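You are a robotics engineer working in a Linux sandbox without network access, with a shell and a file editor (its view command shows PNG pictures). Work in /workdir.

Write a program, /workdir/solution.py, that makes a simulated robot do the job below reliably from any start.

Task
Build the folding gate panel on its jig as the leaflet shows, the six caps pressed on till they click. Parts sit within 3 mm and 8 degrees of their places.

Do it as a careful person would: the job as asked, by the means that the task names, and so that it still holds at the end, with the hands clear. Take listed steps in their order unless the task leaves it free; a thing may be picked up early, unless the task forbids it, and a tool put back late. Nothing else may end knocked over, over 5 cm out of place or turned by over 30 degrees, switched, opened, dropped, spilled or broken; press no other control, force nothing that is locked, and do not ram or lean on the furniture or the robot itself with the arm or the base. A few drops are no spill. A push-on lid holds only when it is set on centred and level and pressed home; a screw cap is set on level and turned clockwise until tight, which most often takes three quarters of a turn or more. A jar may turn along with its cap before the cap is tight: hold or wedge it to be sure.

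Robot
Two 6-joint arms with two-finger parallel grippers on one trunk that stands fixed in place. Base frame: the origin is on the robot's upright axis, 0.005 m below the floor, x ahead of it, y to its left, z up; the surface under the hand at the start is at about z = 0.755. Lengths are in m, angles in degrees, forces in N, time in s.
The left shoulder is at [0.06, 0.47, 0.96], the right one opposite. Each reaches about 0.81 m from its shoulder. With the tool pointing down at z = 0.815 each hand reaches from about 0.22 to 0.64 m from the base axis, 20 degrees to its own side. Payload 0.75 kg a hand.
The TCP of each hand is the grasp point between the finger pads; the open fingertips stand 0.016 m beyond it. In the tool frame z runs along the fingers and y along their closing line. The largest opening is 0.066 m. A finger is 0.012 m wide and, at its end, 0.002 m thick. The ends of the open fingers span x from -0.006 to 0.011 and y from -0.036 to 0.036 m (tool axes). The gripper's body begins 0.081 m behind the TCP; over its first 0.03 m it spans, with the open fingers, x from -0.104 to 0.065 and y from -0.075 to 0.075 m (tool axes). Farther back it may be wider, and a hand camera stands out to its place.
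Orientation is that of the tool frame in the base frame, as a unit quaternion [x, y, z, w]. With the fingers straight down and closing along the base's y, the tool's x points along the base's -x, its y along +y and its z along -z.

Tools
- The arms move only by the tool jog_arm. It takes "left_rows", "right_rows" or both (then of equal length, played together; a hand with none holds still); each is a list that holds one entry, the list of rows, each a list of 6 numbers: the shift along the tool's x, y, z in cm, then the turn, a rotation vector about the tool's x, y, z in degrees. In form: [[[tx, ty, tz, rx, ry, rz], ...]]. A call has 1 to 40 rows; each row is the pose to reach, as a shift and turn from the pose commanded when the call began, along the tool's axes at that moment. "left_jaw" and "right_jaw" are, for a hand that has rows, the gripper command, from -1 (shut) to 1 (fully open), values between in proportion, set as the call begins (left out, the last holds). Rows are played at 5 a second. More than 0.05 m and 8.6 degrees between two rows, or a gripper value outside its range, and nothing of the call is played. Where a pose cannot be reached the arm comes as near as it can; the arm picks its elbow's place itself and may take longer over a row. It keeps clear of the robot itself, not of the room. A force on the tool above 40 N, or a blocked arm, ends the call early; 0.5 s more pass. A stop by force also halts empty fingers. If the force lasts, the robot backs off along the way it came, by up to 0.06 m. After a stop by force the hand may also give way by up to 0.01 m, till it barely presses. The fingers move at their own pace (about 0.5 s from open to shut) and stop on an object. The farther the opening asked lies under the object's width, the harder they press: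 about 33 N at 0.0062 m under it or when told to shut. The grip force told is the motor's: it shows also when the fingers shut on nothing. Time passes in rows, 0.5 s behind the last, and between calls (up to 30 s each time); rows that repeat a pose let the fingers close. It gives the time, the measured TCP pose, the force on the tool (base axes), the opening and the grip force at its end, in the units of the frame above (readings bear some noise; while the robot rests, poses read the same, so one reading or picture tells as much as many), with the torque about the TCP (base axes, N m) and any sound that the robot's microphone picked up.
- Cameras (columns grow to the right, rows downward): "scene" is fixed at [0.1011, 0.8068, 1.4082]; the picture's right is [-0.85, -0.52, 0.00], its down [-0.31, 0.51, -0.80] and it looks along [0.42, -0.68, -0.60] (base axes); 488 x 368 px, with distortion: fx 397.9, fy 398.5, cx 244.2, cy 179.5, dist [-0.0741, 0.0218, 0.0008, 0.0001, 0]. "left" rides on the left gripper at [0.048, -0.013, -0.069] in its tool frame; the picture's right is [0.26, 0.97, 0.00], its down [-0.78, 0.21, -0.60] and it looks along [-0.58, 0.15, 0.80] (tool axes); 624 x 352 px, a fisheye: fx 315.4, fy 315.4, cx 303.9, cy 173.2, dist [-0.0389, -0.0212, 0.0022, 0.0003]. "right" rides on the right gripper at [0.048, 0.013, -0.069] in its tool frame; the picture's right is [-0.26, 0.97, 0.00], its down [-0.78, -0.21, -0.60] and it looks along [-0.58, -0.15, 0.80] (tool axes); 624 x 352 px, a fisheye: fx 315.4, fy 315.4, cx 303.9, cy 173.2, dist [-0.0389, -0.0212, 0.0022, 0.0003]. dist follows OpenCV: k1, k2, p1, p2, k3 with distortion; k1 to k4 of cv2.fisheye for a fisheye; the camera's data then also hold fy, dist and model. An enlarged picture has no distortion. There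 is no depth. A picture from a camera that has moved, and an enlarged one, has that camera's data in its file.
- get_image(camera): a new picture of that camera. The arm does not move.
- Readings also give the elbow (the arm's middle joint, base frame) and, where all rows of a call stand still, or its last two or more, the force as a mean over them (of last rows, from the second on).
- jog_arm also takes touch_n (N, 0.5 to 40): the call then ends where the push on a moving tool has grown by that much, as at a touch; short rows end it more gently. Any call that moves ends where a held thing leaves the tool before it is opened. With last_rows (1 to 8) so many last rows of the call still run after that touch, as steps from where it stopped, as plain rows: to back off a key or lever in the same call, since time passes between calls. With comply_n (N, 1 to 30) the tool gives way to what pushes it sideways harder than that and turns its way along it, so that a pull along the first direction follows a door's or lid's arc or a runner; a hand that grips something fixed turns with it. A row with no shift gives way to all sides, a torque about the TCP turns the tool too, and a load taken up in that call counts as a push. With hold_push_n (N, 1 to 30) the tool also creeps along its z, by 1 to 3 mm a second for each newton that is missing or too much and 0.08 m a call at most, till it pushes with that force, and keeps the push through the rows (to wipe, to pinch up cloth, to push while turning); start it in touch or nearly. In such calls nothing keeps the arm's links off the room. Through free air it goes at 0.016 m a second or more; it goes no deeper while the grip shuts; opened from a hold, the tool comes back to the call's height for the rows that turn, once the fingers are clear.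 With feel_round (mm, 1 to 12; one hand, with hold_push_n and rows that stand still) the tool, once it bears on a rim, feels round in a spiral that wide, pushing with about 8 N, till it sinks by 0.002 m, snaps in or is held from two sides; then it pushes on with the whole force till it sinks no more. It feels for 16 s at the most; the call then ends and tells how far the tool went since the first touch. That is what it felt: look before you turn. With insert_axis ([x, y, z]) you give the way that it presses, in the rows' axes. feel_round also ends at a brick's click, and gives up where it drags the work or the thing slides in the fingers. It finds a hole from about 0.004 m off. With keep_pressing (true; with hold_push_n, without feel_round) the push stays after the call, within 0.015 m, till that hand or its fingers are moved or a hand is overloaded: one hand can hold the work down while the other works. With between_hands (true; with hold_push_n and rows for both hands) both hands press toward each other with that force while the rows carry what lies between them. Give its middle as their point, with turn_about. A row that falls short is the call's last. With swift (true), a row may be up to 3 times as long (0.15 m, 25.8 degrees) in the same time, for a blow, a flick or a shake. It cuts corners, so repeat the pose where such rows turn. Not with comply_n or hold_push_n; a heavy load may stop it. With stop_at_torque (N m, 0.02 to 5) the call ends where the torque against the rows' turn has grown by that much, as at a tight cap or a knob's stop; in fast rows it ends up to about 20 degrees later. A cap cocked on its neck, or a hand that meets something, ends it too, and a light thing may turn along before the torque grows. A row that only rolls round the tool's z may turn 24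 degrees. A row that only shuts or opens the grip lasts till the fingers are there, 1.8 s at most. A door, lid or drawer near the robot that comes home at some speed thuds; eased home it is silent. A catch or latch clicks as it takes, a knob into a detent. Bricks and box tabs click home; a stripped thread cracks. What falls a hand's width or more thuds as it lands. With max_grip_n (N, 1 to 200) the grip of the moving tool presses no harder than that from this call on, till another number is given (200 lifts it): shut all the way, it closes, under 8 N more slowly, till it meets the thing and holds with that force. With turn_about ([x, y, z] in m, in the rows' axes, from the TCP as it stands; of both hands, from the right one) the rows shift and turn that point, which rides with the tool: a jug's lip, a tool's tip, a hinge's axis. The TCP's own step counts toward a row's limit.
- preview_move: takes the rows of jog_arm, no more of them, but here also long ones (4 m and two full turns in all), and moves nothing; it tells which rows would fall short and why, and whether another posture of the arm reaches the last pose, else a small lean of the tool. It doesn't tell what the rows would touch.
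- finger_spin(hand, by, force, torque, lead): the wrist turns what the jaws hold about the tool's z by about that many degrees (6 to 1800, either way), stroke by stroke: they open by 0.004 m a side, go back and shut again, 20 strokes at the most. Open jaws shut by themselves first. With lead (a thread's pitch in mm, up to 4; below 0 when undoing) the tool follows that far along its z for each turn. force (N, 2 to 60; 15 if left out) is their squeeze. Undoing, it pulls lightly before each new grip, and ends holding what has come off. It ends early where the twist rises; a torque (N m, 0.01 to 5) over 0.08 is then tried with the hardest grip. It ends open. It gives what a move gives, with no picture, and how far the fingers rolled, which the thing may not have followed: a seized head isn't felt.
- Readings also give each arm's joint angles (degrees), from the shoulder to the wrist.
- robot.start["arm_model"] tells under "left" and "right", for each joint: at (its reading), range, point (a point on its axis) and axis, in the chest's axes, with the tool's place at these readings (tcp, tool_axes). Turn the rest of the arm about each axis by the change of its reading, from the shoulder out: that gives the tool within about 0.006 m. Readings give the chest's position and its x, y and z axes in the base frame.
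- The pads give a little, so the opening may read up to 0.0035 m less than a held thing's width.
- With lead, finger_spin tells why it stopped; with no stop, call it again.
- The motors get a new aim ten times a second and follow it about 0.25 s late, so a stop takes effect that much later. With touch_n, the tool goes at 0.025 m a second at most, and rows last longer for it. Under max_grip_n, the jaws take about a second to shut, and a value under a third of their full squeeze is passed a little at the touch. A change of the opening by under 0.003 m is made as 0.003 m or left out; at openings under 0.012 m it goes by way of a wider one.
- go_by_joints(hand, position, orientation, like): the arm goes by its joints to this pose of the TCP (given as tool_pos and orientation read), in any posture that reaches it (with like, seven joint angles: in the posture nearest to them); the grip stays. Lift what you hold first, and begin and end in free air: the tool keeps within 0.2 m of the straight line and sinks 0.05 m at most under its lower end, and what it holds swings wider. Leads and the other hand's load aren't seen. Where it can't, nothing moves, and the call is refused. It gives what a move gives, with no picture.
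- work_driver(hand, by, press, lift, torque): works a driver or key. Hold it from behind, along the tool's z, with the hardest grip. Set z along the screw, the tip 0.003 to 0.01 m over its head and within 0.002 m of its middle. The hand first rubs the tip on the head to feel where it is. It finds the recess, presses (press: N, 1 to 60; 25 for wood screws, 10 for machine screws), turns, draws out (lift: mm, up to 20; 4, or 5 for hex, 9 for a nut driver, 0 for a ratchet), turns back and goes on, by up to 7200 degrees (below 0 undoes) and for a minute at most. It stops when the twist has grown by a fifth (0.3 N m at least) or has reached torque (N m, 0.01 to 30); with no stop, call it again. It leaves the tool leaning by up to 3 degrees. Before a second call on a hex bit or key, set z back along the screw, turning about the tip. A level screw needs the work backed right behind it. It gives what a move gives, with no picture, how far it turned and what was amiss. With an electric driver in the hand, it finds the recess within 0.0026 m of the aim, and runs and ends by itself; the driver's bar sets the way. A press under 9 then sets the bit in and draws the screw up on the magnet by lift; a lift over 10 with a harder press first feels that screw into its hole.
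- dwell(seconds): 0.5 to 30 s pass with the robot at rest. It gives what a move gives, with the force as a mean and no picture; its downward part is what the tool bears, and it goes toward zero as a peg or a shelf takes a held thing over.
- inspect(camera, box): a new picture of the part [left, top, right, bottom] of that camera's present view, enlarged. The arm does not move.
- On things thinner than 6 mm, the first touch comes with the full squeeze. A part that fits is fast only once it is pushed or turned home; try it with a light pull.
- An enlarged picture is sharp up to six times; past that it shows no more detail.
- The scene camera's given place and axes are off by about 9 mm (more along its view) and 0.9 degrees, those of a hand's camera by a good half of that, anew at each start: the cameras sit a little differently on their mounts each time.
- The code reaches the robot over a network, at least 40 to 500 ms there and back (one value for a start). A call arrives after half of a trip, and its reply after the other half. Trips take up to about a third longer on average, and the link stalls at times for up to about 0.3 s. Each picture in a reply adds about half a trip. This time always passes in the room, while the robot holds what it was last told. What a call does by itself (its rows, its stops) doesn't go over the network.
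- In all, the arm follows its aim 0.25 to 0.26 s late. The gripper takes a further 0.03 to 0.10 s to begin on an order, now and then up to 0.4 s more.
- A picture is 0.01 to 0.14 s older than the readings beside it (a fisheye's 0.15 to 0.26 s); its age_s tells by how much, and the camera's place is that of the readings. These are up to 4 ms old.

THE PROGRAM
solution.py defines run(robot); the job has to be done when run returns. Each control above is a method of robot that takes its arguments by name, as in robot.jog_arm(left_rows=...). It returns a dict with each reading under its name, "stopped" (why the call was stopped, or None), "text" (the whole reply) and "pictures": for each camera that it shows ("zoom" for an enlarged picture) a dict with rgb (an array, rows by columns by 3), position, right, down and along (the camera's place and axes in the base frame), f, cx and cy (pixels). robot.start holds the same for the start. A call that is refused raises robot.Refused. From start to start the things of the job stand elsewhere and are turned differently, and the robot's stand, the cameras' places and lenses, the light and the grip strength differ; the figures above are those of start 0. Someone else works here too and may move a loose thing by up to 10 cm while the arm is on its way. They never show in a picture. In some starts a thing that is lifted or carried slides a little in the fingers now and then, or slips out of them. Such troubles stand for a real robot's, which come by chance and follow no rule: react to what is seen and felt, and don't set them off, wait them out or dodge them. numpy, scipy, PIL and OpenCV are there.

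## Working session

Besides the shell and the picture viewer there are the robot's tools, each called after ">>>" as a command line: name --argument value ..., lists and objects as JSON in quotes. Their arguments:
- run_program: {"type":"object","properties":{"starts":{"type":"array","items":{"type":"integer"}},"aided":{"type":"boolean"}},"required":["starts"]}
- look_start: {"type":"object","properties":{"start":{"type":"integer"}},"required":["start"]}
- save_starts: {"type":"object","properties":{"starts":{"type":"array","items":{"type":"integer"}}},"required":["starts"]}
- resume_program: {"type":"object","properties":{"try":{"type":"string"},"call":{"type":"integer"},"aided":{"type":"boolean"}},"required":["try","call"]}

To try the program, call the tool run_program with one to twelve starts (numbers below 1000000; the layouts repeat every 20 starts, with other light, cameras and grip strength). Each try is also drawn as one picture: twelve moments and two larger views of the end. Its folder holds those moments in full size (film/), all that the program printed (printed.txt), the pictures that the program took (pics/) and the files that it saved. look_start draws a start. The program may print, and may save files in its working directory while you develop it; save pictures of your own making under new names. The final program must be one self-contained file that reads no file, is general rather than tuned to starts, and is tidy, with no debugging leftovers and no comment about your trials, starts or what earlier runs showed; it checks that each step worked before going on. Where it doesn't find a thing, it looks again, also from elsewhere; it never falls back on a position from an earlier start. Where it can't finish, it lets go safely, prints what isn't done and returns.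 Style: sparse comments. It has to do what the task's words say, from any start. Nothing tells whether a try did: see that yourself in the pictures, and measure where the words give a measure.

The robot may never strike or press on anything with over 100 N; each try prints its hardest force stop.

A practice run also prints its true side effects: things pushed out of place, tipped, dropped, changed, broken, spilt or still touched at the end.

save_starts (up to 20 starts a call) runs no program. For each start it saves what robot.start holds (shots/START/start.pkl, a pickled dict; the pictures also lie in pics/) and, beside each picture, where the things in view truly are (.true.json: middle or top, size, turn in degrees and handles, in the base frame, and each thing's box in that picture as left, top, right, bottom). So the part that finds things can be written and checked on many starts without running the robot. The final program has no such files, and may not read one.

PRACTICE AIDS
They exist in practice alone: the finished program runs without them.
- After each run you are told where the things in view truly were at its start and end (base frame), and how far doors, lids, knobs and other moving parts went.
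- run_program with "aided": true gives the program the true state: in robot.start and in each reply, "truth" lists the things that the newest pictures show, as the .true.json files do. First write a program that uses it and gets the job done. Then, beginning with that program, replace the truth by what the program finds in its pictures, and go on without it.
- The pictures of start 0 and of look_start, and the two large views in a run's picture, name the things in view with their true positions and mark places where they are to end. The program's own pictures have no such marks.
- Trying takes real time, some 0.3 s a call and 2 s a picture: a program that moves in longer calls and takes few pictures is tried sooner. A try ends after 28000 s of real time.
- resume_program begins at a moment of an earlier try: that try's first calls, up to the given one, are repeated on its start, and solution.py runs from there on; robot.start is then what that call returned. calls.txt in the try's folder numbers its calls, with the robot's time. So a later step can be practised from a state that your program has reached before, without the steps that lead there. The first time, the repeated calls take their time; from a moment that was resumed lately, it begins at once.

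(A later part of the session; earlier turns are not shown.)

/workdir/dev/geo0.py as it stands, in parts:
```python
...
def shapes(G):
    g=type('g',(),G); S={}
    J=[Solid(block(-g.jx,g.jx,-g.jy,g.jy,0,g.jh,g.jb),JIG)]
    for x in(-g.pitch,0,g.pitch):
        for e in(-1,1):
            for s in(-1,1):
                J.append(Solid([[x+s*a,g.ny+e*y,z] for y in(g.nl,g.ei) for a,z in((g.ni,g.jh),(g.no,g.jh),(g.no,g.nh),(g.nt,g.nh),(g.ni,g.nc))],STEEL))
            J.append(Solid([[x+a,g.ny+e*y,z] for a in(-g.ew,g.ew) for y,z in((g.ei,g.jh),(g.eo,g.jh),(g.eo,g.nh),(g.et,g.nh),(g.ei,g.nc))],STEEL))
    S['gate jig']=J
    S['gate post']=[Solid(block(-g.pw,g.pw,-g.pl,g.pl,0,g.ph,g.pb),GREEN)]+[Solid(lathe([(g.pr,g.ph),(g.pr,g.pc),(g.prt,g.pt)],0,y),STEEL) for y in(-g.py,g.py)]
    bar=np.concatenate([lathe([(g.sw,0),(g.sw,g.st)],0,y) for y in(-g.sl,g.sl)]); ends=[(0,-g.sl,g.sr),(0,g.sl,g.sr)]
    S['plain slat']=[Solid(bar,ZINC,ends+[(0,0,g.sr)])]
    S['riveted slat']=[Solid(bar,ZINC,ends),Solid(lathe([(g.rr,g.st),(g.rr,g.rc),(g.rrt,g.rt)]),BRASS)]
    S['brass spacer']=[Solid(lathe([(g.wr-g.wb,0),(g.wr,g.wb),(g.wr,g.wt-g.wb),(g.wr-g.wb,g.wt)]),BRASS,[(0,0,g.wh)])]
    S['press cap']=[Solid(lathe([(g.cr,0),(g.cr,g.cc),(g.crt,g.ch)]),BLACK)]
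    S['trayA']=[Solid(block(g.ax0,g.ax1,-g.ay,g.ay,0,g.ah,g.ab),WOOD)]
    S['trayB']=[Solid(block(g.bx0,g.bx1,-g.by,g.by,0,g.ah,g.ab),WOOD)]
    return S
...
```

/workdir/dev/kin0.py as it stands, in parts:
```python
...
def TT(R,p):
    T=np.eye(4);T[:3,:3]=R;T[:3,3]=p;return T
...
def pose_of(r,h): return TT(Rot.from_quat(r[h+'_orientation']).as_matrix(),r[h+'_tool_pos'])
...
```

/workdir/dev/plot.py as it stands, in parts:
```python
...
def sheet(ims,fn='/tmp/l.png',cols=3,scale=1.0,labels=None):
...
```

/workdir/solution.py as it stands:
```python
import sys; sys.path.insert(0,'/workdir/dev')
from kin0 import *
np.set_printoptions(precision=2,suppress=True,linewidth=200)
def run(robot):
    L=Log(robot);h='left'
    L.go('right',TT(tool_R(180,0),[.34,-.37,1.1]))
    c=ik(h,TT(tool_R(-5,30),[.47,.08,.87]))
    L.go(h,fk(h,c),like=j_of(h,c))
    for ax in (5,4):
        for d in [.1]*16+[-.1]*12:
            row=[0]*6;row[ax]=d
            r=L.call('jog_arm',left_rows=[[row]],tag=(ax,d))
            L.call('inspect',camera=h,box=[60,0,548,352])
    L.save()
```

View /tmp/l.png

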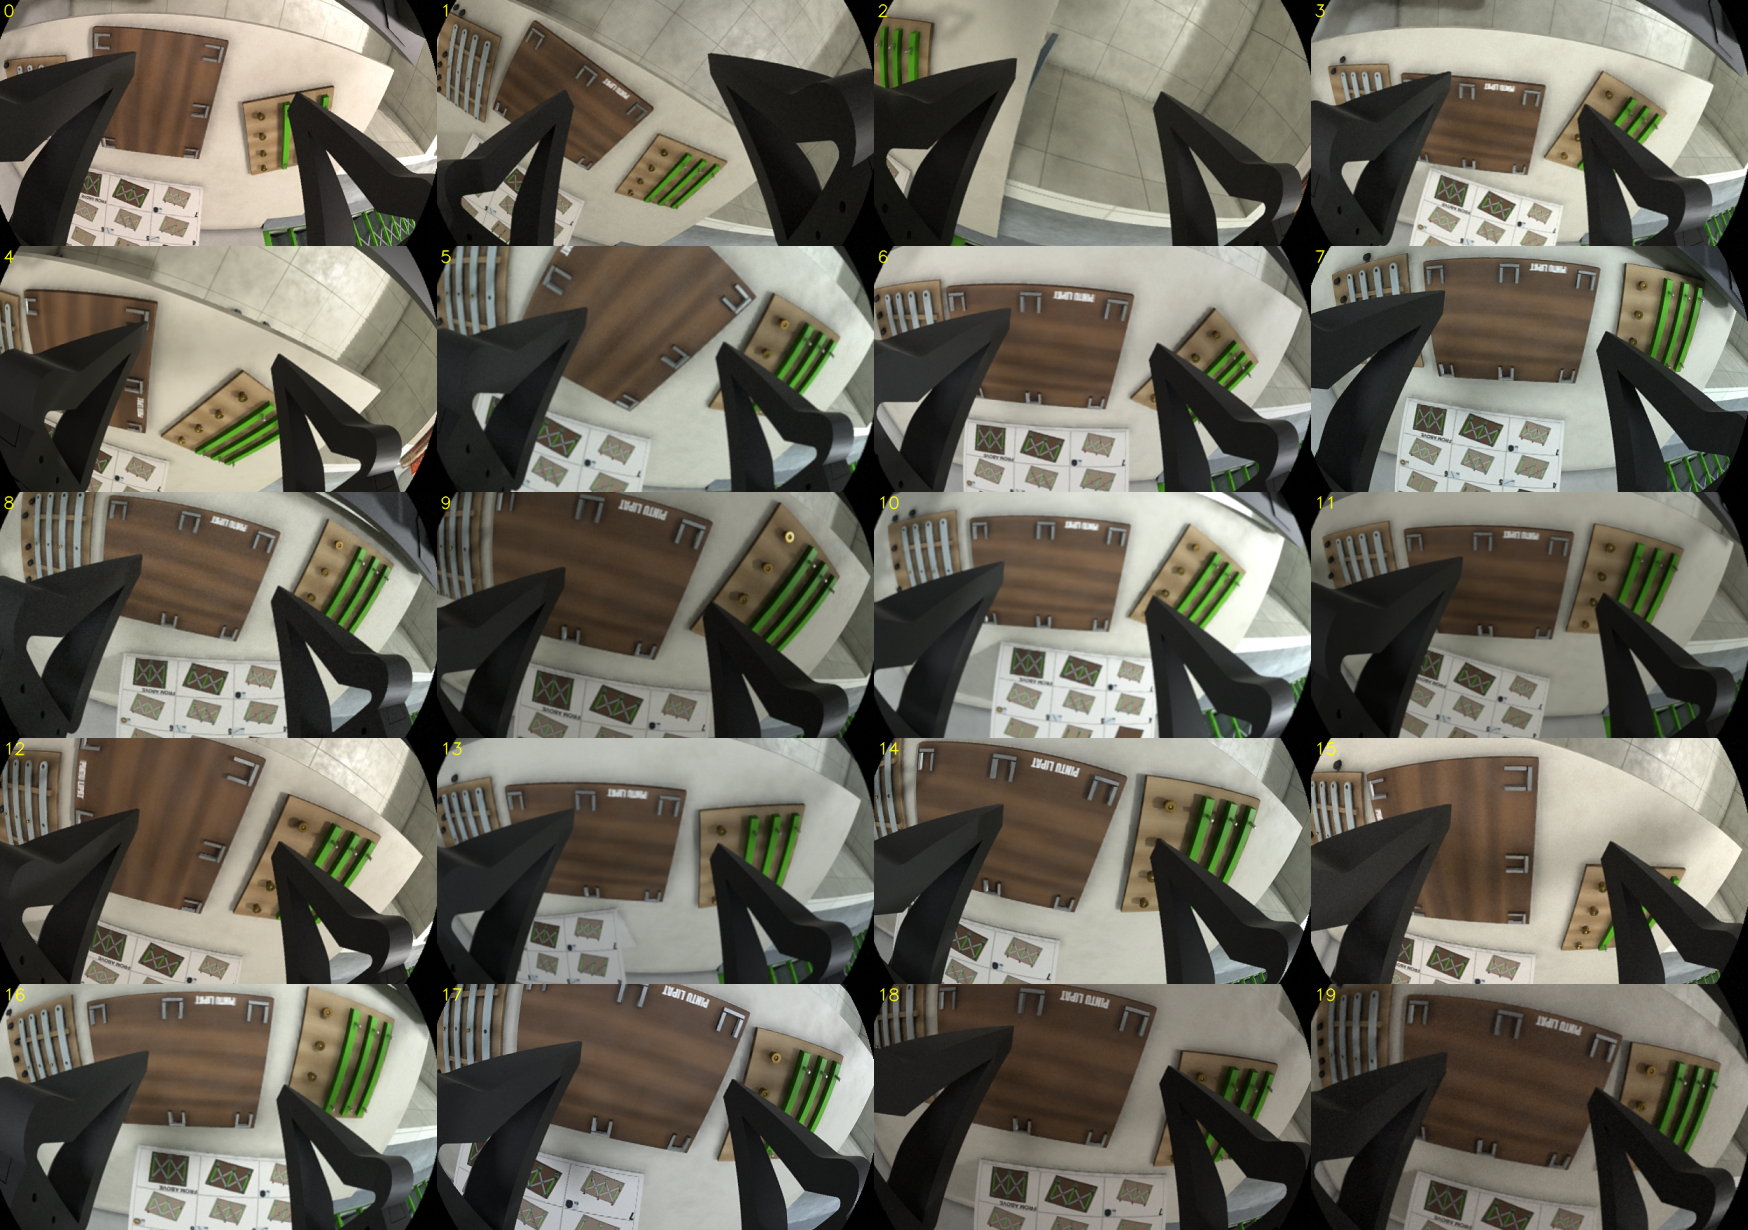

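```bash
mkdir -p /workdir/src; cd /workdir/src; cat > a_geo.py <<'E'
"""Builds the folding gate panel on its jig. Lengths are in mm and angles in radians."""
import itertools

import cv2
import numpy as np
from numpy.linalg import inv, norm
from scipy.spatial import ConvexHull
from scipy.spatial.transform import Rotation

DEG = np.pi / 180


class Trouble(Exception):
    """A step did not work out."""


# ---------------------------------------------------------------- frames

def shift(x=0.0, y=0.0, z=0.0):
    p = np.stack(np.broadcast_arrays(x, y, z), -1)
    T = np.tile(np.eye(4), p.shape[:-1] + (1, 1))
    T[..., :3, 3] = p
    return T


def spin(axis, angle):
    i, j = {'x': (1, 2), 'y': (2, 0), 'z': (0, 1)}[axis]
    T = np.tile(np.eye(4), np.shape(angle) + (1, 1))
    T[..., i, i] = T[..., j, j] = np.cos(angle)
    T[..., j, i] = np.sin(angle)
    T[..., i, j] = -T[..., j, i]
    return T


def level(x, y, z, yaw=0.0):
    return shift(x, y, z) @ spin('z', yaw)


def yaw_of(T):
    return np.arctan2(T[..., 1, 0], T[..., 0, 0])


def twist(v):
    T = shift(*v[:3])
    T[:3, :3] = Rotation.from_rotvec(v[3:]).as_matrix()
    return T


def untwist(T):
    return np.concatenate([T[..., :3, 3], Rotation.from_matrix(T[..., :3, :3]).as_rotvec()], -1)


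def apply(T, points):
    points = np.asarray(points, float)
    moved = points @ np.swapaxes(T[..., :3, :3], -1, -2)
    return moved + (T[..., :3, 3] if points.ndim == 1 else T[..., None, :3, 3])


def wrap(angle, period=2 * np.pi):
    return (angle + period / 2) % period - period / 2


# ---------------------------------------------------------------- kinematics

SIDE = {'left': 1, 'right': -1}
SHOULDER = {hand: np.array([60.0, 470.0 * side, 960.0]) for hand, side in SIDE.items()}
UPPER_ARM, FOREARM = np.array([59.55, 0.0, 300.0]), 300.0
FLANGE = spin('y', 90 * DEG) @ shift(z=199.7)
JOINT_MIN = np.array([-100, -100, -68, -171, 12, -171]) * DEG
JOINT_MAX = np.array([100, 68, 84, 171, 122, 171]) * DEG


def forward(hand, q):
    return (shift(*SHOULDER[hand]) @ spin('z', q[..., 0]) @ spin('y', q[..., 1]) @ shift(*UPPER_ARM)
            @ spin('y', q[..., 2]) @ shift(FOREARM) @ spin('x', q[..., 3]) @ spin('y', q[..., 4])
            @ spin('x', q[..., 5]) @ FLANGE)


def backward(hand, T):
    """Joint angles for tool poses, NaN where out of reach."""
    wrist = T @ inv(FLANGE)
    x, y, z = np.moveaxis(wrist[..., :3, 3] - SHOULDER[hand], -1, 0)
    out, upper = np.hypot(x, y), norm(UPPER_ARM)
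    span = np.hypot(out, z)
    with np.errstate(invalid='ignore'):
        rise = np.arctan2(z, out) + np.arccos((upper ** 2 + span ** 2 - FOREARM ** 2) / (2 * upper * span))
    waist, shoulder = np.arctan2(y, x), np.arctan2(UPPER_ARM[2], UPPER_ARM[0]) - rise
    pitch = -np.arctan2(z - upper * np.sin(rise), out - upper * np.cos(rise))
    M = spin('y', -pitch) @ spin('z', -waist) @ wrist
    return np.stack([waist, shoulder, pitch - shoulder, np.arctan2(M[..., 1, 0], -M[..., 2, 0]),
                     np.arccos(np.clip(M[..., 0, 0], -1, 1)), np.arctan2(M[..., 0, 1], M[..., 0, 2])], -1)


def joint_room(q):
    return np.nan_to_num(np.minimum(q - JOINT_MIN, JOINT_MAX - q), nan=-1.0).min(-1)


def jacobian(function, x, step=1e-5):
    """Motion of a pose in its own axes for each variable."""
    back = inv(function(x))
    return np.stack([untwist(back @ function(x + d)) / step for d in np.eye(len(x)) * step], -1)


# ---------------------------------------------------------------- shapes

TABLE, WALNUT, PLY, GREEN, STEEL, ZINC, BRASS, BLACK, UNSEEN = range(9)
COLOURS = np.array([[150, 150, 150], [62, 43, 35], [120, 93, 62], [60, 128, 28], [90, 92, 100],
                    [140, 150, 158], [110, 77, 20], [22, 23, 26], [0, 0, 0]], float)
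DECK, TRAY = 14.5, 10.5
PITCH, PIN_Y, PIN_TOP, HOLE_Y = 125.0, 85.0, 31.0, 105.4
POST_TOP, LAYER = 14.0, 4.0


class Solid:
    """A convex solid with optional upright holes."""

    def __init__(self, points, stuff, holes=(), traced=True):
        self.points, self.stuff, self.holes, self.traced = np.array(points, float), stuff, holes, traced
        hull = ConvexHull(self.points)
        self.planes, face = np.unique(hull.equations.round(5) + 0.0, axis=0, return_inverse=True)
        self.edges = np.array([[*np.delete(hull.simplices[a], k), face[a], face[b]] for a in range(len(face))
                               for k, b in enumerate(hull.neighbors[a]) if face[a] < face[b]])
        low, high = self.points.min(0), self.points.max(0)
        self.middle, self.radius = (low + high) / 2, norm(high - low) / 2
        self.rims = np.zeros((0, 2), int)
        for (x, y, r), z in itertools.product(holes, (low[2], high[2])):
            index = len(self.points) + np.arange(24)
            self.rims = np.r_[self.rims, np.c_[index, np.roll(index, 1)]]
            self.points = np.r_[self.points, turned([(r, z)], x, y)]

    def hit(self, eye, rays):
        depth, middle = np.full(len(rays), np.inf), self.middle - eye
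        near = np.flatnonzero((rays @ middle) ** 2 > middle @ middle - self.radius ** 2)
        if len(near):
            rays = rays[near]
            slope = rays @ self.planes[:, :3].T + 1e-12
            t = -(self.planes[:, :3] @ eye + self.planes[:, 3]) / slope
            enter, leave = np.where(slope < 0, t, 0).max(1), np.where(slope > 0, t, 1e4).min(1)
            solid = enter < leave
            for x, y, r in self.holes:
                solid &= np.maximum(*[norm(eye[:2] + rays[:, :2] * t[:, None] - [x, y], axis=1)
                                      for t in (enter, leave)]) > r
            depth[near[solid]] = enter[solid]
        return depth

    def outline(self, eye):
        facing = self.planes[:, :3] @ eye + self.planes[:, 3] > 0
        ends = np.r_[self.edges[facing[self.edges[:, 2]] != facing[self.edges[:, 3]], :2], self.rims]
        return self.points[ends[:, 0]], self.points[ends[:, 1]]


def turned(profile, x=0.0, y=0.0):
    return [[x + r * np.cos(a), y + r * np.sin(a), z] for r, z in profile for a in np.arange(24) * 15 * DEG]


def block(x0, x1, y0, y1, z0, z1, bevel=0.0):
    corners = itertools.product(((x0, 1), (x1, -1)), ((y0, 1), (y1, -1)), ((z0, 1), (z1, -1)))
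    return [np.array(c)[:, 0] + bevel * np.array(c)[:, 1] * keep for c in corners for keep in 1 - np.eye(3)]


def jig_solids():
    solids = [Solid(block(-150, 150, -125, 125, 0, DECK, 2.8), WALNUT)]
    wall = ((0, DECK), (5.8, DECK), (5.8, 21), (1.8, 21), (0, 18.2))
    for x, end in itertools.product((-PITCH, 0, PITCH), (-1, 1)):
        solids.append(Solid([[x + a, end * (111.1 + b), z] for a in (-14.8, 14.8) for b, z in wall], STEEL))
        solids += [Solid([[x + side * (9 + b), end * y, z] for y in (85.2, 111.1) for b, z in wall], STEEL)
                   for side in (-1, 1)]
    return solids


def slat_solid(*holes):
    rim = [(8, 0), (8, LAYER)]
    return Solid(turned(rim, y=-HOLE_Y) + turned(rim, y=HOLE_Y), ZINC, [(0, y, 3.64) for y in holes])


SHAPES = {
    'jig': jig_solids(),
    'post tray': [Solid(block(-109.6, 109.6, -125, 125, 0, TRAY, 1), PLY)]
    + [Solid(turned([(6, TRAY), (6, 20)], 75, y), PLY, traced=False) for y in (-90, -30, 30, 90)],
    'slat tray': [Solid(block(-115, 115, -125, 125, 0, TRAY, 1), PLY)]
    + [Solid(block(-108, 48, y - 5, y + 5, TRAY, 20.5), PLY, traced=False) for y in (-60, 60)],
    'post': [Solid(block(-8, 8, -110, 110, 0, POST_TOP, 0.7), GREEN)]
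    + [Solid(turned([(3, POST_TOP), (3, PIN_TOP - 1), (2.1, PIN_TOP)], y=y), STEEL) for y in (-PIN_Y, PIN_Y)],
    'riveted slat': [slat_solid(-HOLE_Y, HOLE_Y), Solid(turned([(2.9, LAYER), (2.9, 8.7), (1.75, 10)]), BRASS)],
    'plain slat': [slat_solid(-HOLE_Y, 0, HOLE_Y)],
    'spacer': [Solid(turned([(7.8, 0), (8.2, 0.4), (8.2, 3.6), (7.8, LAYER)]), BRASS, [(0, 0, 3.6)])],
    'cap': [Solid(turned([(7.65, 0), (7.65, 10.7), (5.7, 14)]), BLACK)],
}

# Sections of a finger: z, least and most x, inner and outer y beyond half the opening.
FINGER = np.array([[16, -2.3, 8.3, 0.5, 2.5], [-12, -12.9, 14.5, 3, 13.3], [-39, -23.1, 20.5, 5.3, 23.7],
                   [-52, -28, 29.5, 6, 27], [-81, -28, 29.5, 6, 27]])
PALM = [block(-38, 30, -75, 75, -130, -81), block(30, 65, -30, 30, -110, -73),
        [[x, y, z] for y in (-22, 22) for x, z in ((-38, -88), (-104, -99), (-115, -122), (-38, -150))],
        block(-35, 35, -35, 35, -230, -130)]


def finger_piece(sections, side, opening, grow=0.0):
    return [[x, side * (opening / 2 + y), z + grow] for z, x0, x1, y0, y1 in sections
            for x in (x0 - grow, x1 + grow) for y in (y0 - grow, y1 + grow)]


def hand_solids(opening, traced=False):
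    solids = [Solid(points, UNSEEN, traced=False) for points in (PALM[0], PALM[2])]
    for side in (-1, 1):
        solids.append(Solid(finger_piece(FINGER[:2], side, opening), BLACK) if traced else
                      Solid(finger_piece(FINGER[:2], side, opening, 0.8), UNSEEN, traced=False))
        solids += [Solid(finger_piece(sections, side, opening, 1.5), UNSEEN, traced=False)
                   for sections in (FINGER[1:3], FINGER[2:])]
    return solids


class Body:
    """A thing in the map. The columns of `doubt` are the motions, in its own axes, that a picture may correct."""

    def __init__(self, kind, pose, solids=None):
        self.kind, self.pose, self.solids = kind, pose, solids or SHAPES[kind]
        self.doubt = np.zeros((6, 0))
        self.rides = False
        self.slot = None
        self.edges, self.match = 0, 0.0

    @property
    def place(self):
        return self.pose[:3, 3]

    def loosen(self, across, upward=0.0):
        turn = 0.0 if self.kind in ('spacer', 'cap') else 0.01
        spread = np.array([across, across, upward, upward * turn, 0, across * turn])
        self.doubt = np.diag(spread)[:, spread > 0]
        return self
E
cat > b_vis.py <<'E'


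# ---------------------------------------------------------------- vision

WIDE, MEDIUM, NARROW = [0, 0, 624, 352], [60, 0, 548, 352], [128, 0, 480, 346]


def tint(rgb):
    total = rgb.sum(-1) + 24
    return np.stack([1.3 * (rgb[..., 0] - rgb[..., 1]) / total, (rgb[..., 1] - rgb[..., 2]) / total,
                     0.09 * np.log(total)], -1)


def white_of(rgb):
    """The colour of the table top: the bright, pale part of the picture."""
    pixels = rgb[::4, ::4].reshape(-1, 3).astype(float)
    pale = pixels[(np.ptp(pixels, axis=1) < 0.25 * pixels.max(1)) & (pixels.max(1) > 60)]
    if len(pale) < 100:
        return COLOURS[TABLE]
    return np.median(pale[pale.sum(1) >= np.percentile(pale.sum(1), 30)], axis=0)


class View:
    """An enlarged, and so undistorted, picture of a hand camera."""

    def __init__(self, picture, white):
        self.f, self.centre = picture['f'], np.array([picture['cx'], picture['cy']]) - 0.5
        self.image = cv2.GaussianBlur((picture['rgb'] * (COLOURS[TABLE] / white)).astype(np.float32), (0, 0), 0.7)
        self.size = np.array(self.image.shape[1::-1])

    def pixels(self, points):
        return points[..., :2] / np.maximum(points[..., 2:], 1e-3) * self.f + self.centre

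    def rays(self, pixels):
        rays = np.c_[(pixels - self.centre) / self.f, np.ones(len(pixels))]
        return rays / norm(rays, axis=1)[:, None]

    def shows(self, pixels):
        return ((pixels > 4) & (pixels < self.size - 5)).all(-1)

    def colours(self, pixels):
        pixels = np.clip(pixels, -1e4, 1e4).astype(np.float32)
        return cv2.remap(self.image, pixels[..., 0], pixels[..., 1], cv2.INTER_LINEAR,
                         borderMode=cv2.BORDER_REPLICATE)


def cast(bodies, camera, rays):
    """Depth, stuff and body index that each ray meets first."""
    depth, stuff, owner = np.full(len(rays), 1e4), np.full(len(rays), TABLE), np.full(len(rays), -1)
    for index, body in enumerate(bodies):
        seen = inv(body.pose) @ camera
        local = rays @ seen[:3, :3].T
        for solid in body.solids:
            t = solid.hit(seen[:3, 3], local)
            first = t < depth
            depth[first], stuff[first], owner[first] = t[first], solid.stuff, index
    return depth, stuff, owner


def outline_points(bodies, camera, view):
    """Points along all outlines. Columns: place, direction, body index, stuff, weight."""
    rows = [np.zeros((0, 9))]
    for index, body in enumerate(bodies):
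        seen = inv(camera) @ body.pose
        eye = inv(seen)[:3, 3]
        for solid in body.solids:
            if not solid.traced:
                continue
            a, b = solid.outline(eye)
            if not len(a):
                continue
            # Upright metal faces mirror what lies around them, so their lower edges say little.
            mirrored = (np.minimum(a[:, 2], b[:, 2]) < solid.middle[2]) & (solid.stuff in (STEEL, BRASS))
            a, b = apply(seen, a), apply(seen, b)
            length = norm(b - a, axis=1) * view.f / np.maximum((a[:, 2] + b[:, 2]) / 2, 60) + 1e-9
            run = np.r_[0, np.cumsum(length)]
            gap = np.clip(run[-1] / 50, 3, 9)
            at = np.arange(gap / 2, run[-1], gap)
            k = np.searchsorted(run, at) - 1
            along = b[k] - a[k]
            rows.append(np.c_[a[k] + along * ((at - run[k]) / length[k])[:, None], along,
                              np.tile([index, solid.stuff], (len(k), 1)), np.where(mirrored[k], 0.2, 1.0)])
    rows = np.concatenate(rows)
    return rows[(rows[:, 2] > 15) & view.shows(view.pixels(rows[:, :3]))]


class Edges:
    """The visible outline points of the map in one view, with the picture's edges across each."""

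    def __init__(self, bodies, camera, view, reach):
        rows = outline_points(bodies, camera, view)
        pixels, distance = view.pixels(rows[:, :3]), norm(rows[:, :3], axis=1)
        along = view.pixels(rows[:, :3] + 1e-3 * rows[:, 3:6]) - pixels
        normal = along[:, ::-1] * [1, -1] / (norm(along, axis=1)[:, None] + 1e-12)
        both = view.rays(np.r_[pixels - 0.7 * normal, pixels + 0.7 * normal])
        depth, stuff, owner = [x.reshape(2, -1) for x in cast(bodies, camera, both)]
        own = (owner == rows[:, 6]) & (stuff == rows[:, 7]) & (abs(depth - distance) < 20)
        normal[own[1]] *= -1
        behind = np.where(own[1], stuff[0], stuff[1])
        keep = ((own[0] ^ own[1]) & (behind != rows[:, 7]) & (behind != UNSEEN)
                & (np.where(own[1], depth[0], depth[1]) > distance - 2))
        self.view, self.pixels, self.normal = view, pixels[keep], normal[keep]
        self.points, self.owner, self.weight = rows[keep, :3], rows[keep, 6].astype(int), rows[keep, 8]
        if keep.any():
            self.reach = max(3.0, reach * view.f / np.median(self.points[:, 2]))
            self.search(tint(COLOURS[behind[keep]]) - tint(COLOURS[rows[keep, 7].astype(int)]))

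    def search(self, contrast):
        step = max(1.0, self.reach / 20)
        count = np.ceil(self.reach / step) + 3
        offsets = np.arange(-count, count + 1) * step
        line = self.pixels[:, None] + self.normal[:, None] * offsets[:, None]
        beside = (self.normal[:, ::-1] * [1.5, -1.5])[:, None]
        colours = sum(self.view.colours(line + k * beside) for k in (-1, 0, 1)) / 3
        g = (tint(colours) * (contrast / (contrast ** 2).sum(1)[:, None])[:, None]).sum(-1)
        broad, fine = (g[:, 6:] + g[:, 5:-1] - g[:, 1:-5] - g[:, :-6]) / 2, g[:, 4:-2] - g[:, 2:-4]
        sharp = norm(colours[:, 2:] - colours[:, :-2], axis=-1)
        a, b, c = sharp[:, 1:-3], sharp[:, 2:-2], sharp[:, 3:-1]
        peak = (b >= a) & (b > c)
        self.offsets = offsets[3:-3] + step * np.where(peak, 0.5 * (a - c) / np.minimum(a - 2 * b + c, -1e-6), 0)
        self.scores = np.where(peak & (broad > 0.25), np.sqrt(np.clip(broad, 0, 1.2) * np.clip(fine, 0, 1)), 0)

    def linearise(self, bodies, camera, camera_doubt):
        """Sets how far each point moves across its edge for each doubt of the camera and the bodies."""
        P = self.points
        g = np.c_[self.normal, -(self.normal * P[:, :2]).sum(1) / P[:, 2]] * self.view.f / P[:, 2:]
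        still = ~np.array([body.rides for body in bodies])[self.owner]
        columns = [-(np.c_[g, np.cross(P, g)] * still[:, None]) @ camera_doubt]
        for index, body in enumerate(bodies):
            mine, back = self.owner == index, inv(body.pose) @ camera
            local = g[mine] @ back[:3, :3].T
            columns.append(np.zeros((len(P), body.doubt.shape[1])))
            columns[-1][mine] = np.c_[local, np.cross(apply(back, P[mine]), local)] @ body.doubt
        self.slopes = np.hstack(columns)

    def choose(self, change, spread):
        miss = self.offsets - (self.slopes @ change)[:, None]
        weights = self.scores * np.exp(-miss ** 2 / (2 * spread ** 2))
        best = np.arange(len(miss)), weights.argmax(1)
        self.found = (weights[best] > 0.1) & (abs(miss[best]) < 1.5)
        return self.offsets[best], weights[best] * self.weight / spread ** 2


def fit(bodies, camera, camera_doubt, views, reach):
    """Moves the camera and the bodies, within their doubts, till the outlines lie on the pictures' edges."""
    first_camera, first_poses = camera, [body.pose for body in bodies]
    ends = np.cumsum([camera_doubt.shape[1]] + [body.doubt.shape[1] for body in bodies])
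    state, sets = np.zeros(ends[-1]), []
    for radius in np.geomspace(reach, 1.2, max(2, int(np.ceil(np.log(reach / 1.2) / np.log(2.3))) + 1)):
        sets = [e for e in (Edges(bodies, camera, view, radius) for view in views) if len(e.points)]
        for edges in sets:
            edges.linearise(bodies, camera, camera_doubt)
        change = np.zeros(len(state))
        for share in (0.6, 0.42, 0.3, 0.21, 0.15, 0.12):
            information, pull = np.eye(len(state)), -state
            for edges in sets:
                offset, weight = edges.choose(change, max(edges.reach * share, 1.0))
                information = information + edges.slopes.T @ (edges.slopes * weight[:, None])
                pull = pull + edges.slopes.T @ (weight * offset)
            change = np.linalg.solve(information, pull)
        state = state + change
        camera = first_camera @ twist(camera_doubt @ state[:ends[0]])
        for body, pose, part in zip(bodies, first_poses, np.split(state, ends)[1:]):
            body.pose = (camera @ inv(first_camera) if body.rides else np.eye(4)) @ pose @ twist(body.doubt @ part)
    for index, body in enumerate(bodies):
        body.edges = sum(e.weight[e.owner == index].sum() for e in sets)
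        body.match = sum(e.weight[(e.owner == index) & e.found].sum() for e in sets) / max(body.edges, 1)
    DEV.fitted(sets)  # DEV
    return camera
E
cat > ../dev/build.py <<'E'
import sys,glob,re
src=''.join(open(f).read() for f in sorted(glob.glob('/workdir/src/[a-y]_*.py')))
if len(sys.argv)>1 and sys.argv[1]=='final':
    out='\n'.join(l for l in src.split('\n') if not l.endswith('# DEV'))
    open('/workdir/solution.py','w').write(out)
else:
    src=src.replace('import itertools\n','import itertools, sys; sys.path.insert(0,"/workdir/dev"); import devhook as DEV\n',1)
    open('/workdir/dev/core.py','w').write(src)
    if len(sys.argv)>1 and sys.argv[1]!='core':
        extra=open(sys.argv[1]).read() if sys.argv[1]!='dev' else ''
        open('/workdir/solution.py','w').write(src+'\n'+extra+'\nrun=DEV.wrap(run,globals())\n')
E
cat > ../dev/devhook.py <<'E'
import numpy as np, cv2, pickle, time, traceback, os
np.set_printoptions(precision=2,suppress=True,linewidth=220)
last=[];LOG=[];EV=[];SAVE=False;N=[0];G={};T=[0.0]
def fitted(sets):
    global last; last=sets
def draw(e,scale=1):
    im=np.clip(e.view.image*1.25,0,255); im=cv2.resize(im,None,fx=scale,fy=scale,interpolation=cv2.INTER_CUBIC); im=(255*(np.clip(im,0,255)/255.)**.75).astype(np.uint8)
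    for u,f in zip(e.pixels,e.found):
        p=((u+.5)*scale-.5); cv2.circle(im,tuple((p*16).astype(int)),13,(0,255,255) if f else (255,0,0),-1,cv2.LINE_AA,4)
    return im
def say(*a):
    print('[%d %.0fs]'%(len(LOG)-1,T[0]),*[np.round(x,2) if isinstance(x,(float,np.floating)) else x for x in a],flush=True)
def event(name,**k): EV.append((len(LOG)-1,name,k))
def looked(arm,world,*a):
    event('look',hand=arm.hand,q=arm.q.copy(),tool=arm.pose(),mount=arm.mount.copy(),white=arm.white,opening=arm.opening,bodies=[(b.kind,b.pose.copy(),b.rides,b.edges,b.match,b.doubt.copy()) for b in world.bodies])
    if SAVE and last:
        os.makedirs('fit',exist_ok=True); cv2.imwrite('fit/%04d.jpg'%(len(LOG)-1),np.hstack([draw(e) for e in last])[...,::-1],[cv2.IMWRITE_JPEG_QUALITY,88])
    if a: say(*a)
class Proxy:
    def __init__(s,r): s._r=r;s.Refused=r.Refused;s.start=r.start;LOG.append(('start',{},slim(r.start)))
    def __getattr__(s,n):
        def f(**k):
            try: r=getattr(s._r,n)(**k)
            except s.Refused as e:
                say('REFUSED',n,str(e)[:300]); LOG.append((n,k,None)); raise
            LOG.append((n,k,slim(r))); T[0]=r.get('time_s',T[0])
            if r.get('stopped'): say('STOPPED',r['stopped'][:150])
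            for key in r:
                if 'sound' in key or 'heard' in key: say('SOUND',key,r[key])
            return r
        return f
def slim(r):
    r=dict(r); r['pictures']={c:{k:v for k,v in p.items() if k!='rgb'} for c,p in (r.get('pictures') or {}).items()}; return r
def wrap(run,g):
    def go(robot):
        global SAVE,G; SAVE=True; G=g; t=time.time()
        try: run(Proxy(robot))
        except Exception: traceback.print_exc(); print(traceback.format_exc()[-900:])
        pickle.dump((LOG,EV),open('log.pkl','wb')); print('real %.0f s cpu %.0f s'%(time.time()-t,time.process_time()))
    return go
def load(run):
    import glob
    d=glob.glob('/workdir/runs/%s*'%run)[0] if not os.path.isdir('/workdir/runs/'+run) else '/workdir/runs/'+run
    L,E=pickle.load(open(d+'/log.pkl','rb')); files=sorted(glob.glob(d+'/pics/*_zoom.png'),key=lambda f:int(os.path.basename(f).split('_')[0])); it=iter(files)
    for n,k,r in L:
        if n=='inspect' and r: r['pictures']['zoom']['file']=next(it,None)
    return L,E
def picture(entry):
    p=dict(entry[2]['pictures']['zoom']); p['rgb']=cv2.imread(p['file'])[...,::-1].copy(); return p
E
cd ..; python dev/build.py; cat > /tmp/a.py <<'E'
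import sys,pickle; sys.path.insert(0,'/workdir/dev')
from core import *
from plot import *
L=pickle.load(open('runs/007_start19/log.pkl','rb'))
for i,(n,k,r,dt,tag) in enumerate(L):
    if n=='inspect': print(i,k,r.get(k['camera']+'_gripper_width'),list(r)[:4])
print({k:round(v,2) for k,v in pickle.load(open('dev/bundle.pkl','rb'))[0].items()})
E
python /tmp/a.py
```

```text
2 {'camera': 'scene', 'box': [70, 30, 253, 170]} None ['stopped', 'text', '2.60 times; it has an f, cx and cy of its own', 'truth']
3 {'camera': 'scene', 'box': [122, 98, 205, 162]} None ['stopped', 'text', '5.76 times; it has an f, cx and cy of its own', 'truth']
5 {'camera': 'scene', 'box': [70, 30, 253, 170]} None ['stopped', 'text', '2.60 times; it has an f, cx and cy of its own', 'truth']
6 {'camera': 'scene', 'box': [122, 98, 205, 162]} None ['stopped', 'text', '5.76 times; it has an f, cx and cy of its own', 'truth']
9 {'camera': 'left', 'box': [0, 0, 624, 352]} None ['stopped', 'text', '0.46 times; it has an f, cx and cy of its own', 'truth']
10 {'camera': 'left', 'box': [128, 0, 480, 346]} None ['stopped', 'text', '1.32 times; it has an f, cx and cy of its own', 'truth']
12 {'camera': 'left', 'box': [0, 0, 624, 352]} None ['stopped', 'text', '0.46 times; it has an f, cx and cy of its own', 'truth']
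13 {'camera': 'left', 'box': [128, 0, 480, 346]} None ['stopped', 'text', '1.32 times; it has an f, cx and cy of its own', 'truth']
15 {'camera': 'left', 'box': [0, 0, 624, 352]} None ['stopped', 'text', '0.46 times; it has an f, cx and cy of its own', 'truth']
16 {'camera': 'left', 'box': [128, 0, 480, 346]} None ['stopped', 'text', '1.32 times; it has an f, cx and cy of its own', 'truth']
19 {'camera': 'right', 'box': [0, 0, 624, 352]} None ['stopped', 'text', '0.46 times; it has an f, cx and cy of its own', 'truth']
20 {'camera': 'right', 'box': [128, 0, 480, 346]} None ['stopped', 'text', '1.32 times; it has an f, cx and cy of its own', 'truth']
22 {'camera': 'right', 'box': [0, 0, 624, 352]} None ['stopped', 'text', '0.46 times; it has an f, cx and cy of its own', 'truth']
23 {'camera': 'right', 'box': [128, 0, 480, 346]} None ['stopped', 'text', '1.32 times; it has an f, cx and cy of its own', 'truth']
25 {'camera': 'right', 'box': [0, 0, 624, 352]} None ['stopped', 'text', '0.46 times; it has an f, cx and cy of its own', 'truth']
26 {'camera': 'right', 'box': [128, 0, 480, 346]} None ['stopped', 'text', '1.32 times; it has an f, cx and cy of its own', 'truth']
{'jx': 150, 'jy': 125, 'jh': np.float64(14.68), 'jb': np.float64(2.8), 'pitch': np.float64(125.24), 'ny': np.float64(-0.02), 'ni': np.float64(9.02), 'no': np.float64(14.78), 'nt': np.float64(10.69), 'nl': np.float64(85.22), 'nh': 21, 'nc': np.float64(18.15), 'ei': np.float64(111.12), 'eo': np.float64(117.03), 'et': np.float64(112.98), 'ew': np.float64(14.84), 'pw': np.float64(7.8), 'pl': 110, 'ph': np.float64(14.2), 'pb': np.float64(0.69), 'py': np.float64(85.24), 'pr': np.float64(2.94), 'pt': 31, 'pc': np.float64(30.06), 'prt': np.float64(2.16), 'sw': np.float64(7.92), 'sl': np.float64(105.24), 'st': 4, 'sr':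 np.float64(3.64), 'rr': np.float64(2.87), 'rt': 10, 'rc': np.float64(9.01), 'rrt': np.float64(1.75), 'wr': np.float64(8.43), 'wt': 4, 'wb': np.float64(0.25), 'wh': np.float64(2.79), 'cr': np.float64(7.68), 'ch': 14, 'cc': np.float64(10.68), 'crt': np.float64(5.71), 'ax0': np.float64(-76.66), 'ax1': np.float64(142.63), 'ay': np.float64(124.92), 'ah': 11, 'ab': np.float64(1.58), 'bx0': np.float64(-84.84), 'bx1': np.float64(144.93), 'by': np.float64(124.78)}
```

```bash
cd /workdir; cat > /tmp/a.py <<'E'
import sys,pickle; sys.path.insert(0,'/workdir/dev')
from core import *
from plot import *
import kin0
from scipy.optimize import least_squares
L=pickle.load(open('runs/007_start19/log.pkl','rb'))
D={}
for h,i0 in(('left',9),('right',19)):
    r=L[i0-1][2];T=kin0.pose_of(r,h);T[:3,3]*=1000
    p=L[i0][2]['pictures']['zoom'];u,_,v=np.linalg.svd(np.c_[p['right'],p['down'],p['along']]);C=kin0.TT(u@v,np.array(p['position'])*1000)
    M=inv(T)@C;w=white_of(p['rgb'])
    V=[(L[i-1][2][h+'_gripper_width']*1000,L[i-1][1].get(h+'_jaw',1),[View(L[i+k][2]['pictures']['zoom'],w) for k in(0,1)]) for i in(i0,i0+3,i0+6)]
    print([(a,33*(b+1)) for a,b,c in V],w)
    B=[Body('hand',np.eye(4),hand_solids(66,True))]
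    M2=fit(B,M,np.diag([4,4,4,.01,.01,.01]),V[0][2],10);print(untwist(M2@inv(M))[3:]/DEG,(M2-M)[:3,3],B[0].match)
    D[h]=[M,M2,V]
F0=FINGER.copy()
def setp(x): FINGER[:2,1:]=F0[:2,1:]+x[12:].reshape(2,4)
x=np.r_[untwist(inv(D['left'][0])@D['left'][1]),untwist(inv(D['right'][0])@D['right'][1]),np.zeros(8)]
for rad in(2.5,1.5,1,1):
    setp(x);obs=[]
    for k,h in enumerate(D):
        M=D[h][0]@twist(x[6*k:6*k+6])
        for w,j,vs in D[h][2]:
            w=33*(j+1);e=Edges([Body('hand',np.eye(4),hand_solids(w,True))],M,vs[1],rad);b=e.scores.argmax(1);i=np.arange(len(b));ok=e.scores[i,b]>.3
            obs.append((k,h,w,vs[1],(e.pixels+e.normal*e.offsets[i,b][:,None])[ok]))
    def res(x):
        setp(x);R=[x/np.r_[[4,4,4,.01,.01,.01]*2,[1.5]*8]]
        for k,h,w,v,P in obs:
            M=D[h][0]@twist(x[6*k:6*k+6]);A=[];Bq=[]
            for s in(-1,1):
                a,b=Solid(finger_piece(FINGER[:2],s,w),BLACK).outline(M[:3,3]);A.append(v.pixels(apply(inv(M),a)));Bq.append(v.pixels(apply(inv(M),b)))
            a=np.concatenate(A);d=np.concatenate(Bq)-a;t=np.clip(((P[:,None]-a)*d).sum(-1)/(d*d).sum(-1),0,1)
            R.append(norm(P[:,None]-a-t[...,None]*d,axis=-1).min(1))
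        return np.concatenate(R)
    o=least_squares(res,x,loss='soft_l1',x_scale=np.r_[[1,1,1,.01,.01,.01]*2,[1]*8],max_nfev=12);x=o.x;setp(x);print(np.sqrt(np.mean(o.fun[20:]**2)))
print(x[:12].reshape(2,6)*[1,1,1,57,57,57],FINGER[:2])
ims=[]
for k,h in enumerate(D):
    M=D[h][0]@twist(x[6*k:6*k+6])
    for n,m in((0,1),(2,1),(2,0)):
        w,j,vs=D[h][2][n];B=[Body('hand',np.eye(4),hand_solids(33*(j+1),True))]
        fit(B,M,np.zeros((6,1)),[vs[m]],1.3);im=DEV.draw(DEV.last[0])
        g=np.stack(np.meshgrid(np.arange(624),np.arange(624)),-1).reshape(-1,2)
        st=(cast(B,M,vs[m].rays(g))[1]==UNSEEN).reshape(624,624).astype(np.uint8)
        cv2.drawContours(im,cv2.findContours(st,cv2.RETR_LIST,cv2.CHAIN_APPROX_NONE)[0],-1,(255,255,0),1);ims.append(im)
sheet(ims,scale=.8)
E
python /tmp/a.py
```

```text
[(66.0, 66), (46.0, 46.199999999999996), (23.0, 23.099999999999998)] [136. 131. 119.]
[ 0.14  0.07 -0.01] [1.54 2.03 4.65] 0.9
[(66.0, 66), (46.0, 46.199999999999996), (23.0, 23.099999999999998)] [176. 168. 155.]
[-0.51 -0.36 -0.04] [-5.57 -0.22  6.07] 0.825
0.536521098162803
0.17367895883322235
0.1703911457001541
0.17244546053168744
[[ 2.32 -3.02  3.16  0.05 -0.01  0.03]
 [ 2.31  1.26  8.99  0.01 -0.12  0.18]] [[ 16.    -1.85   8.1   -0.15   1.57]
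 [-12.   -11.67  13.53   2.48  14.01]]
```

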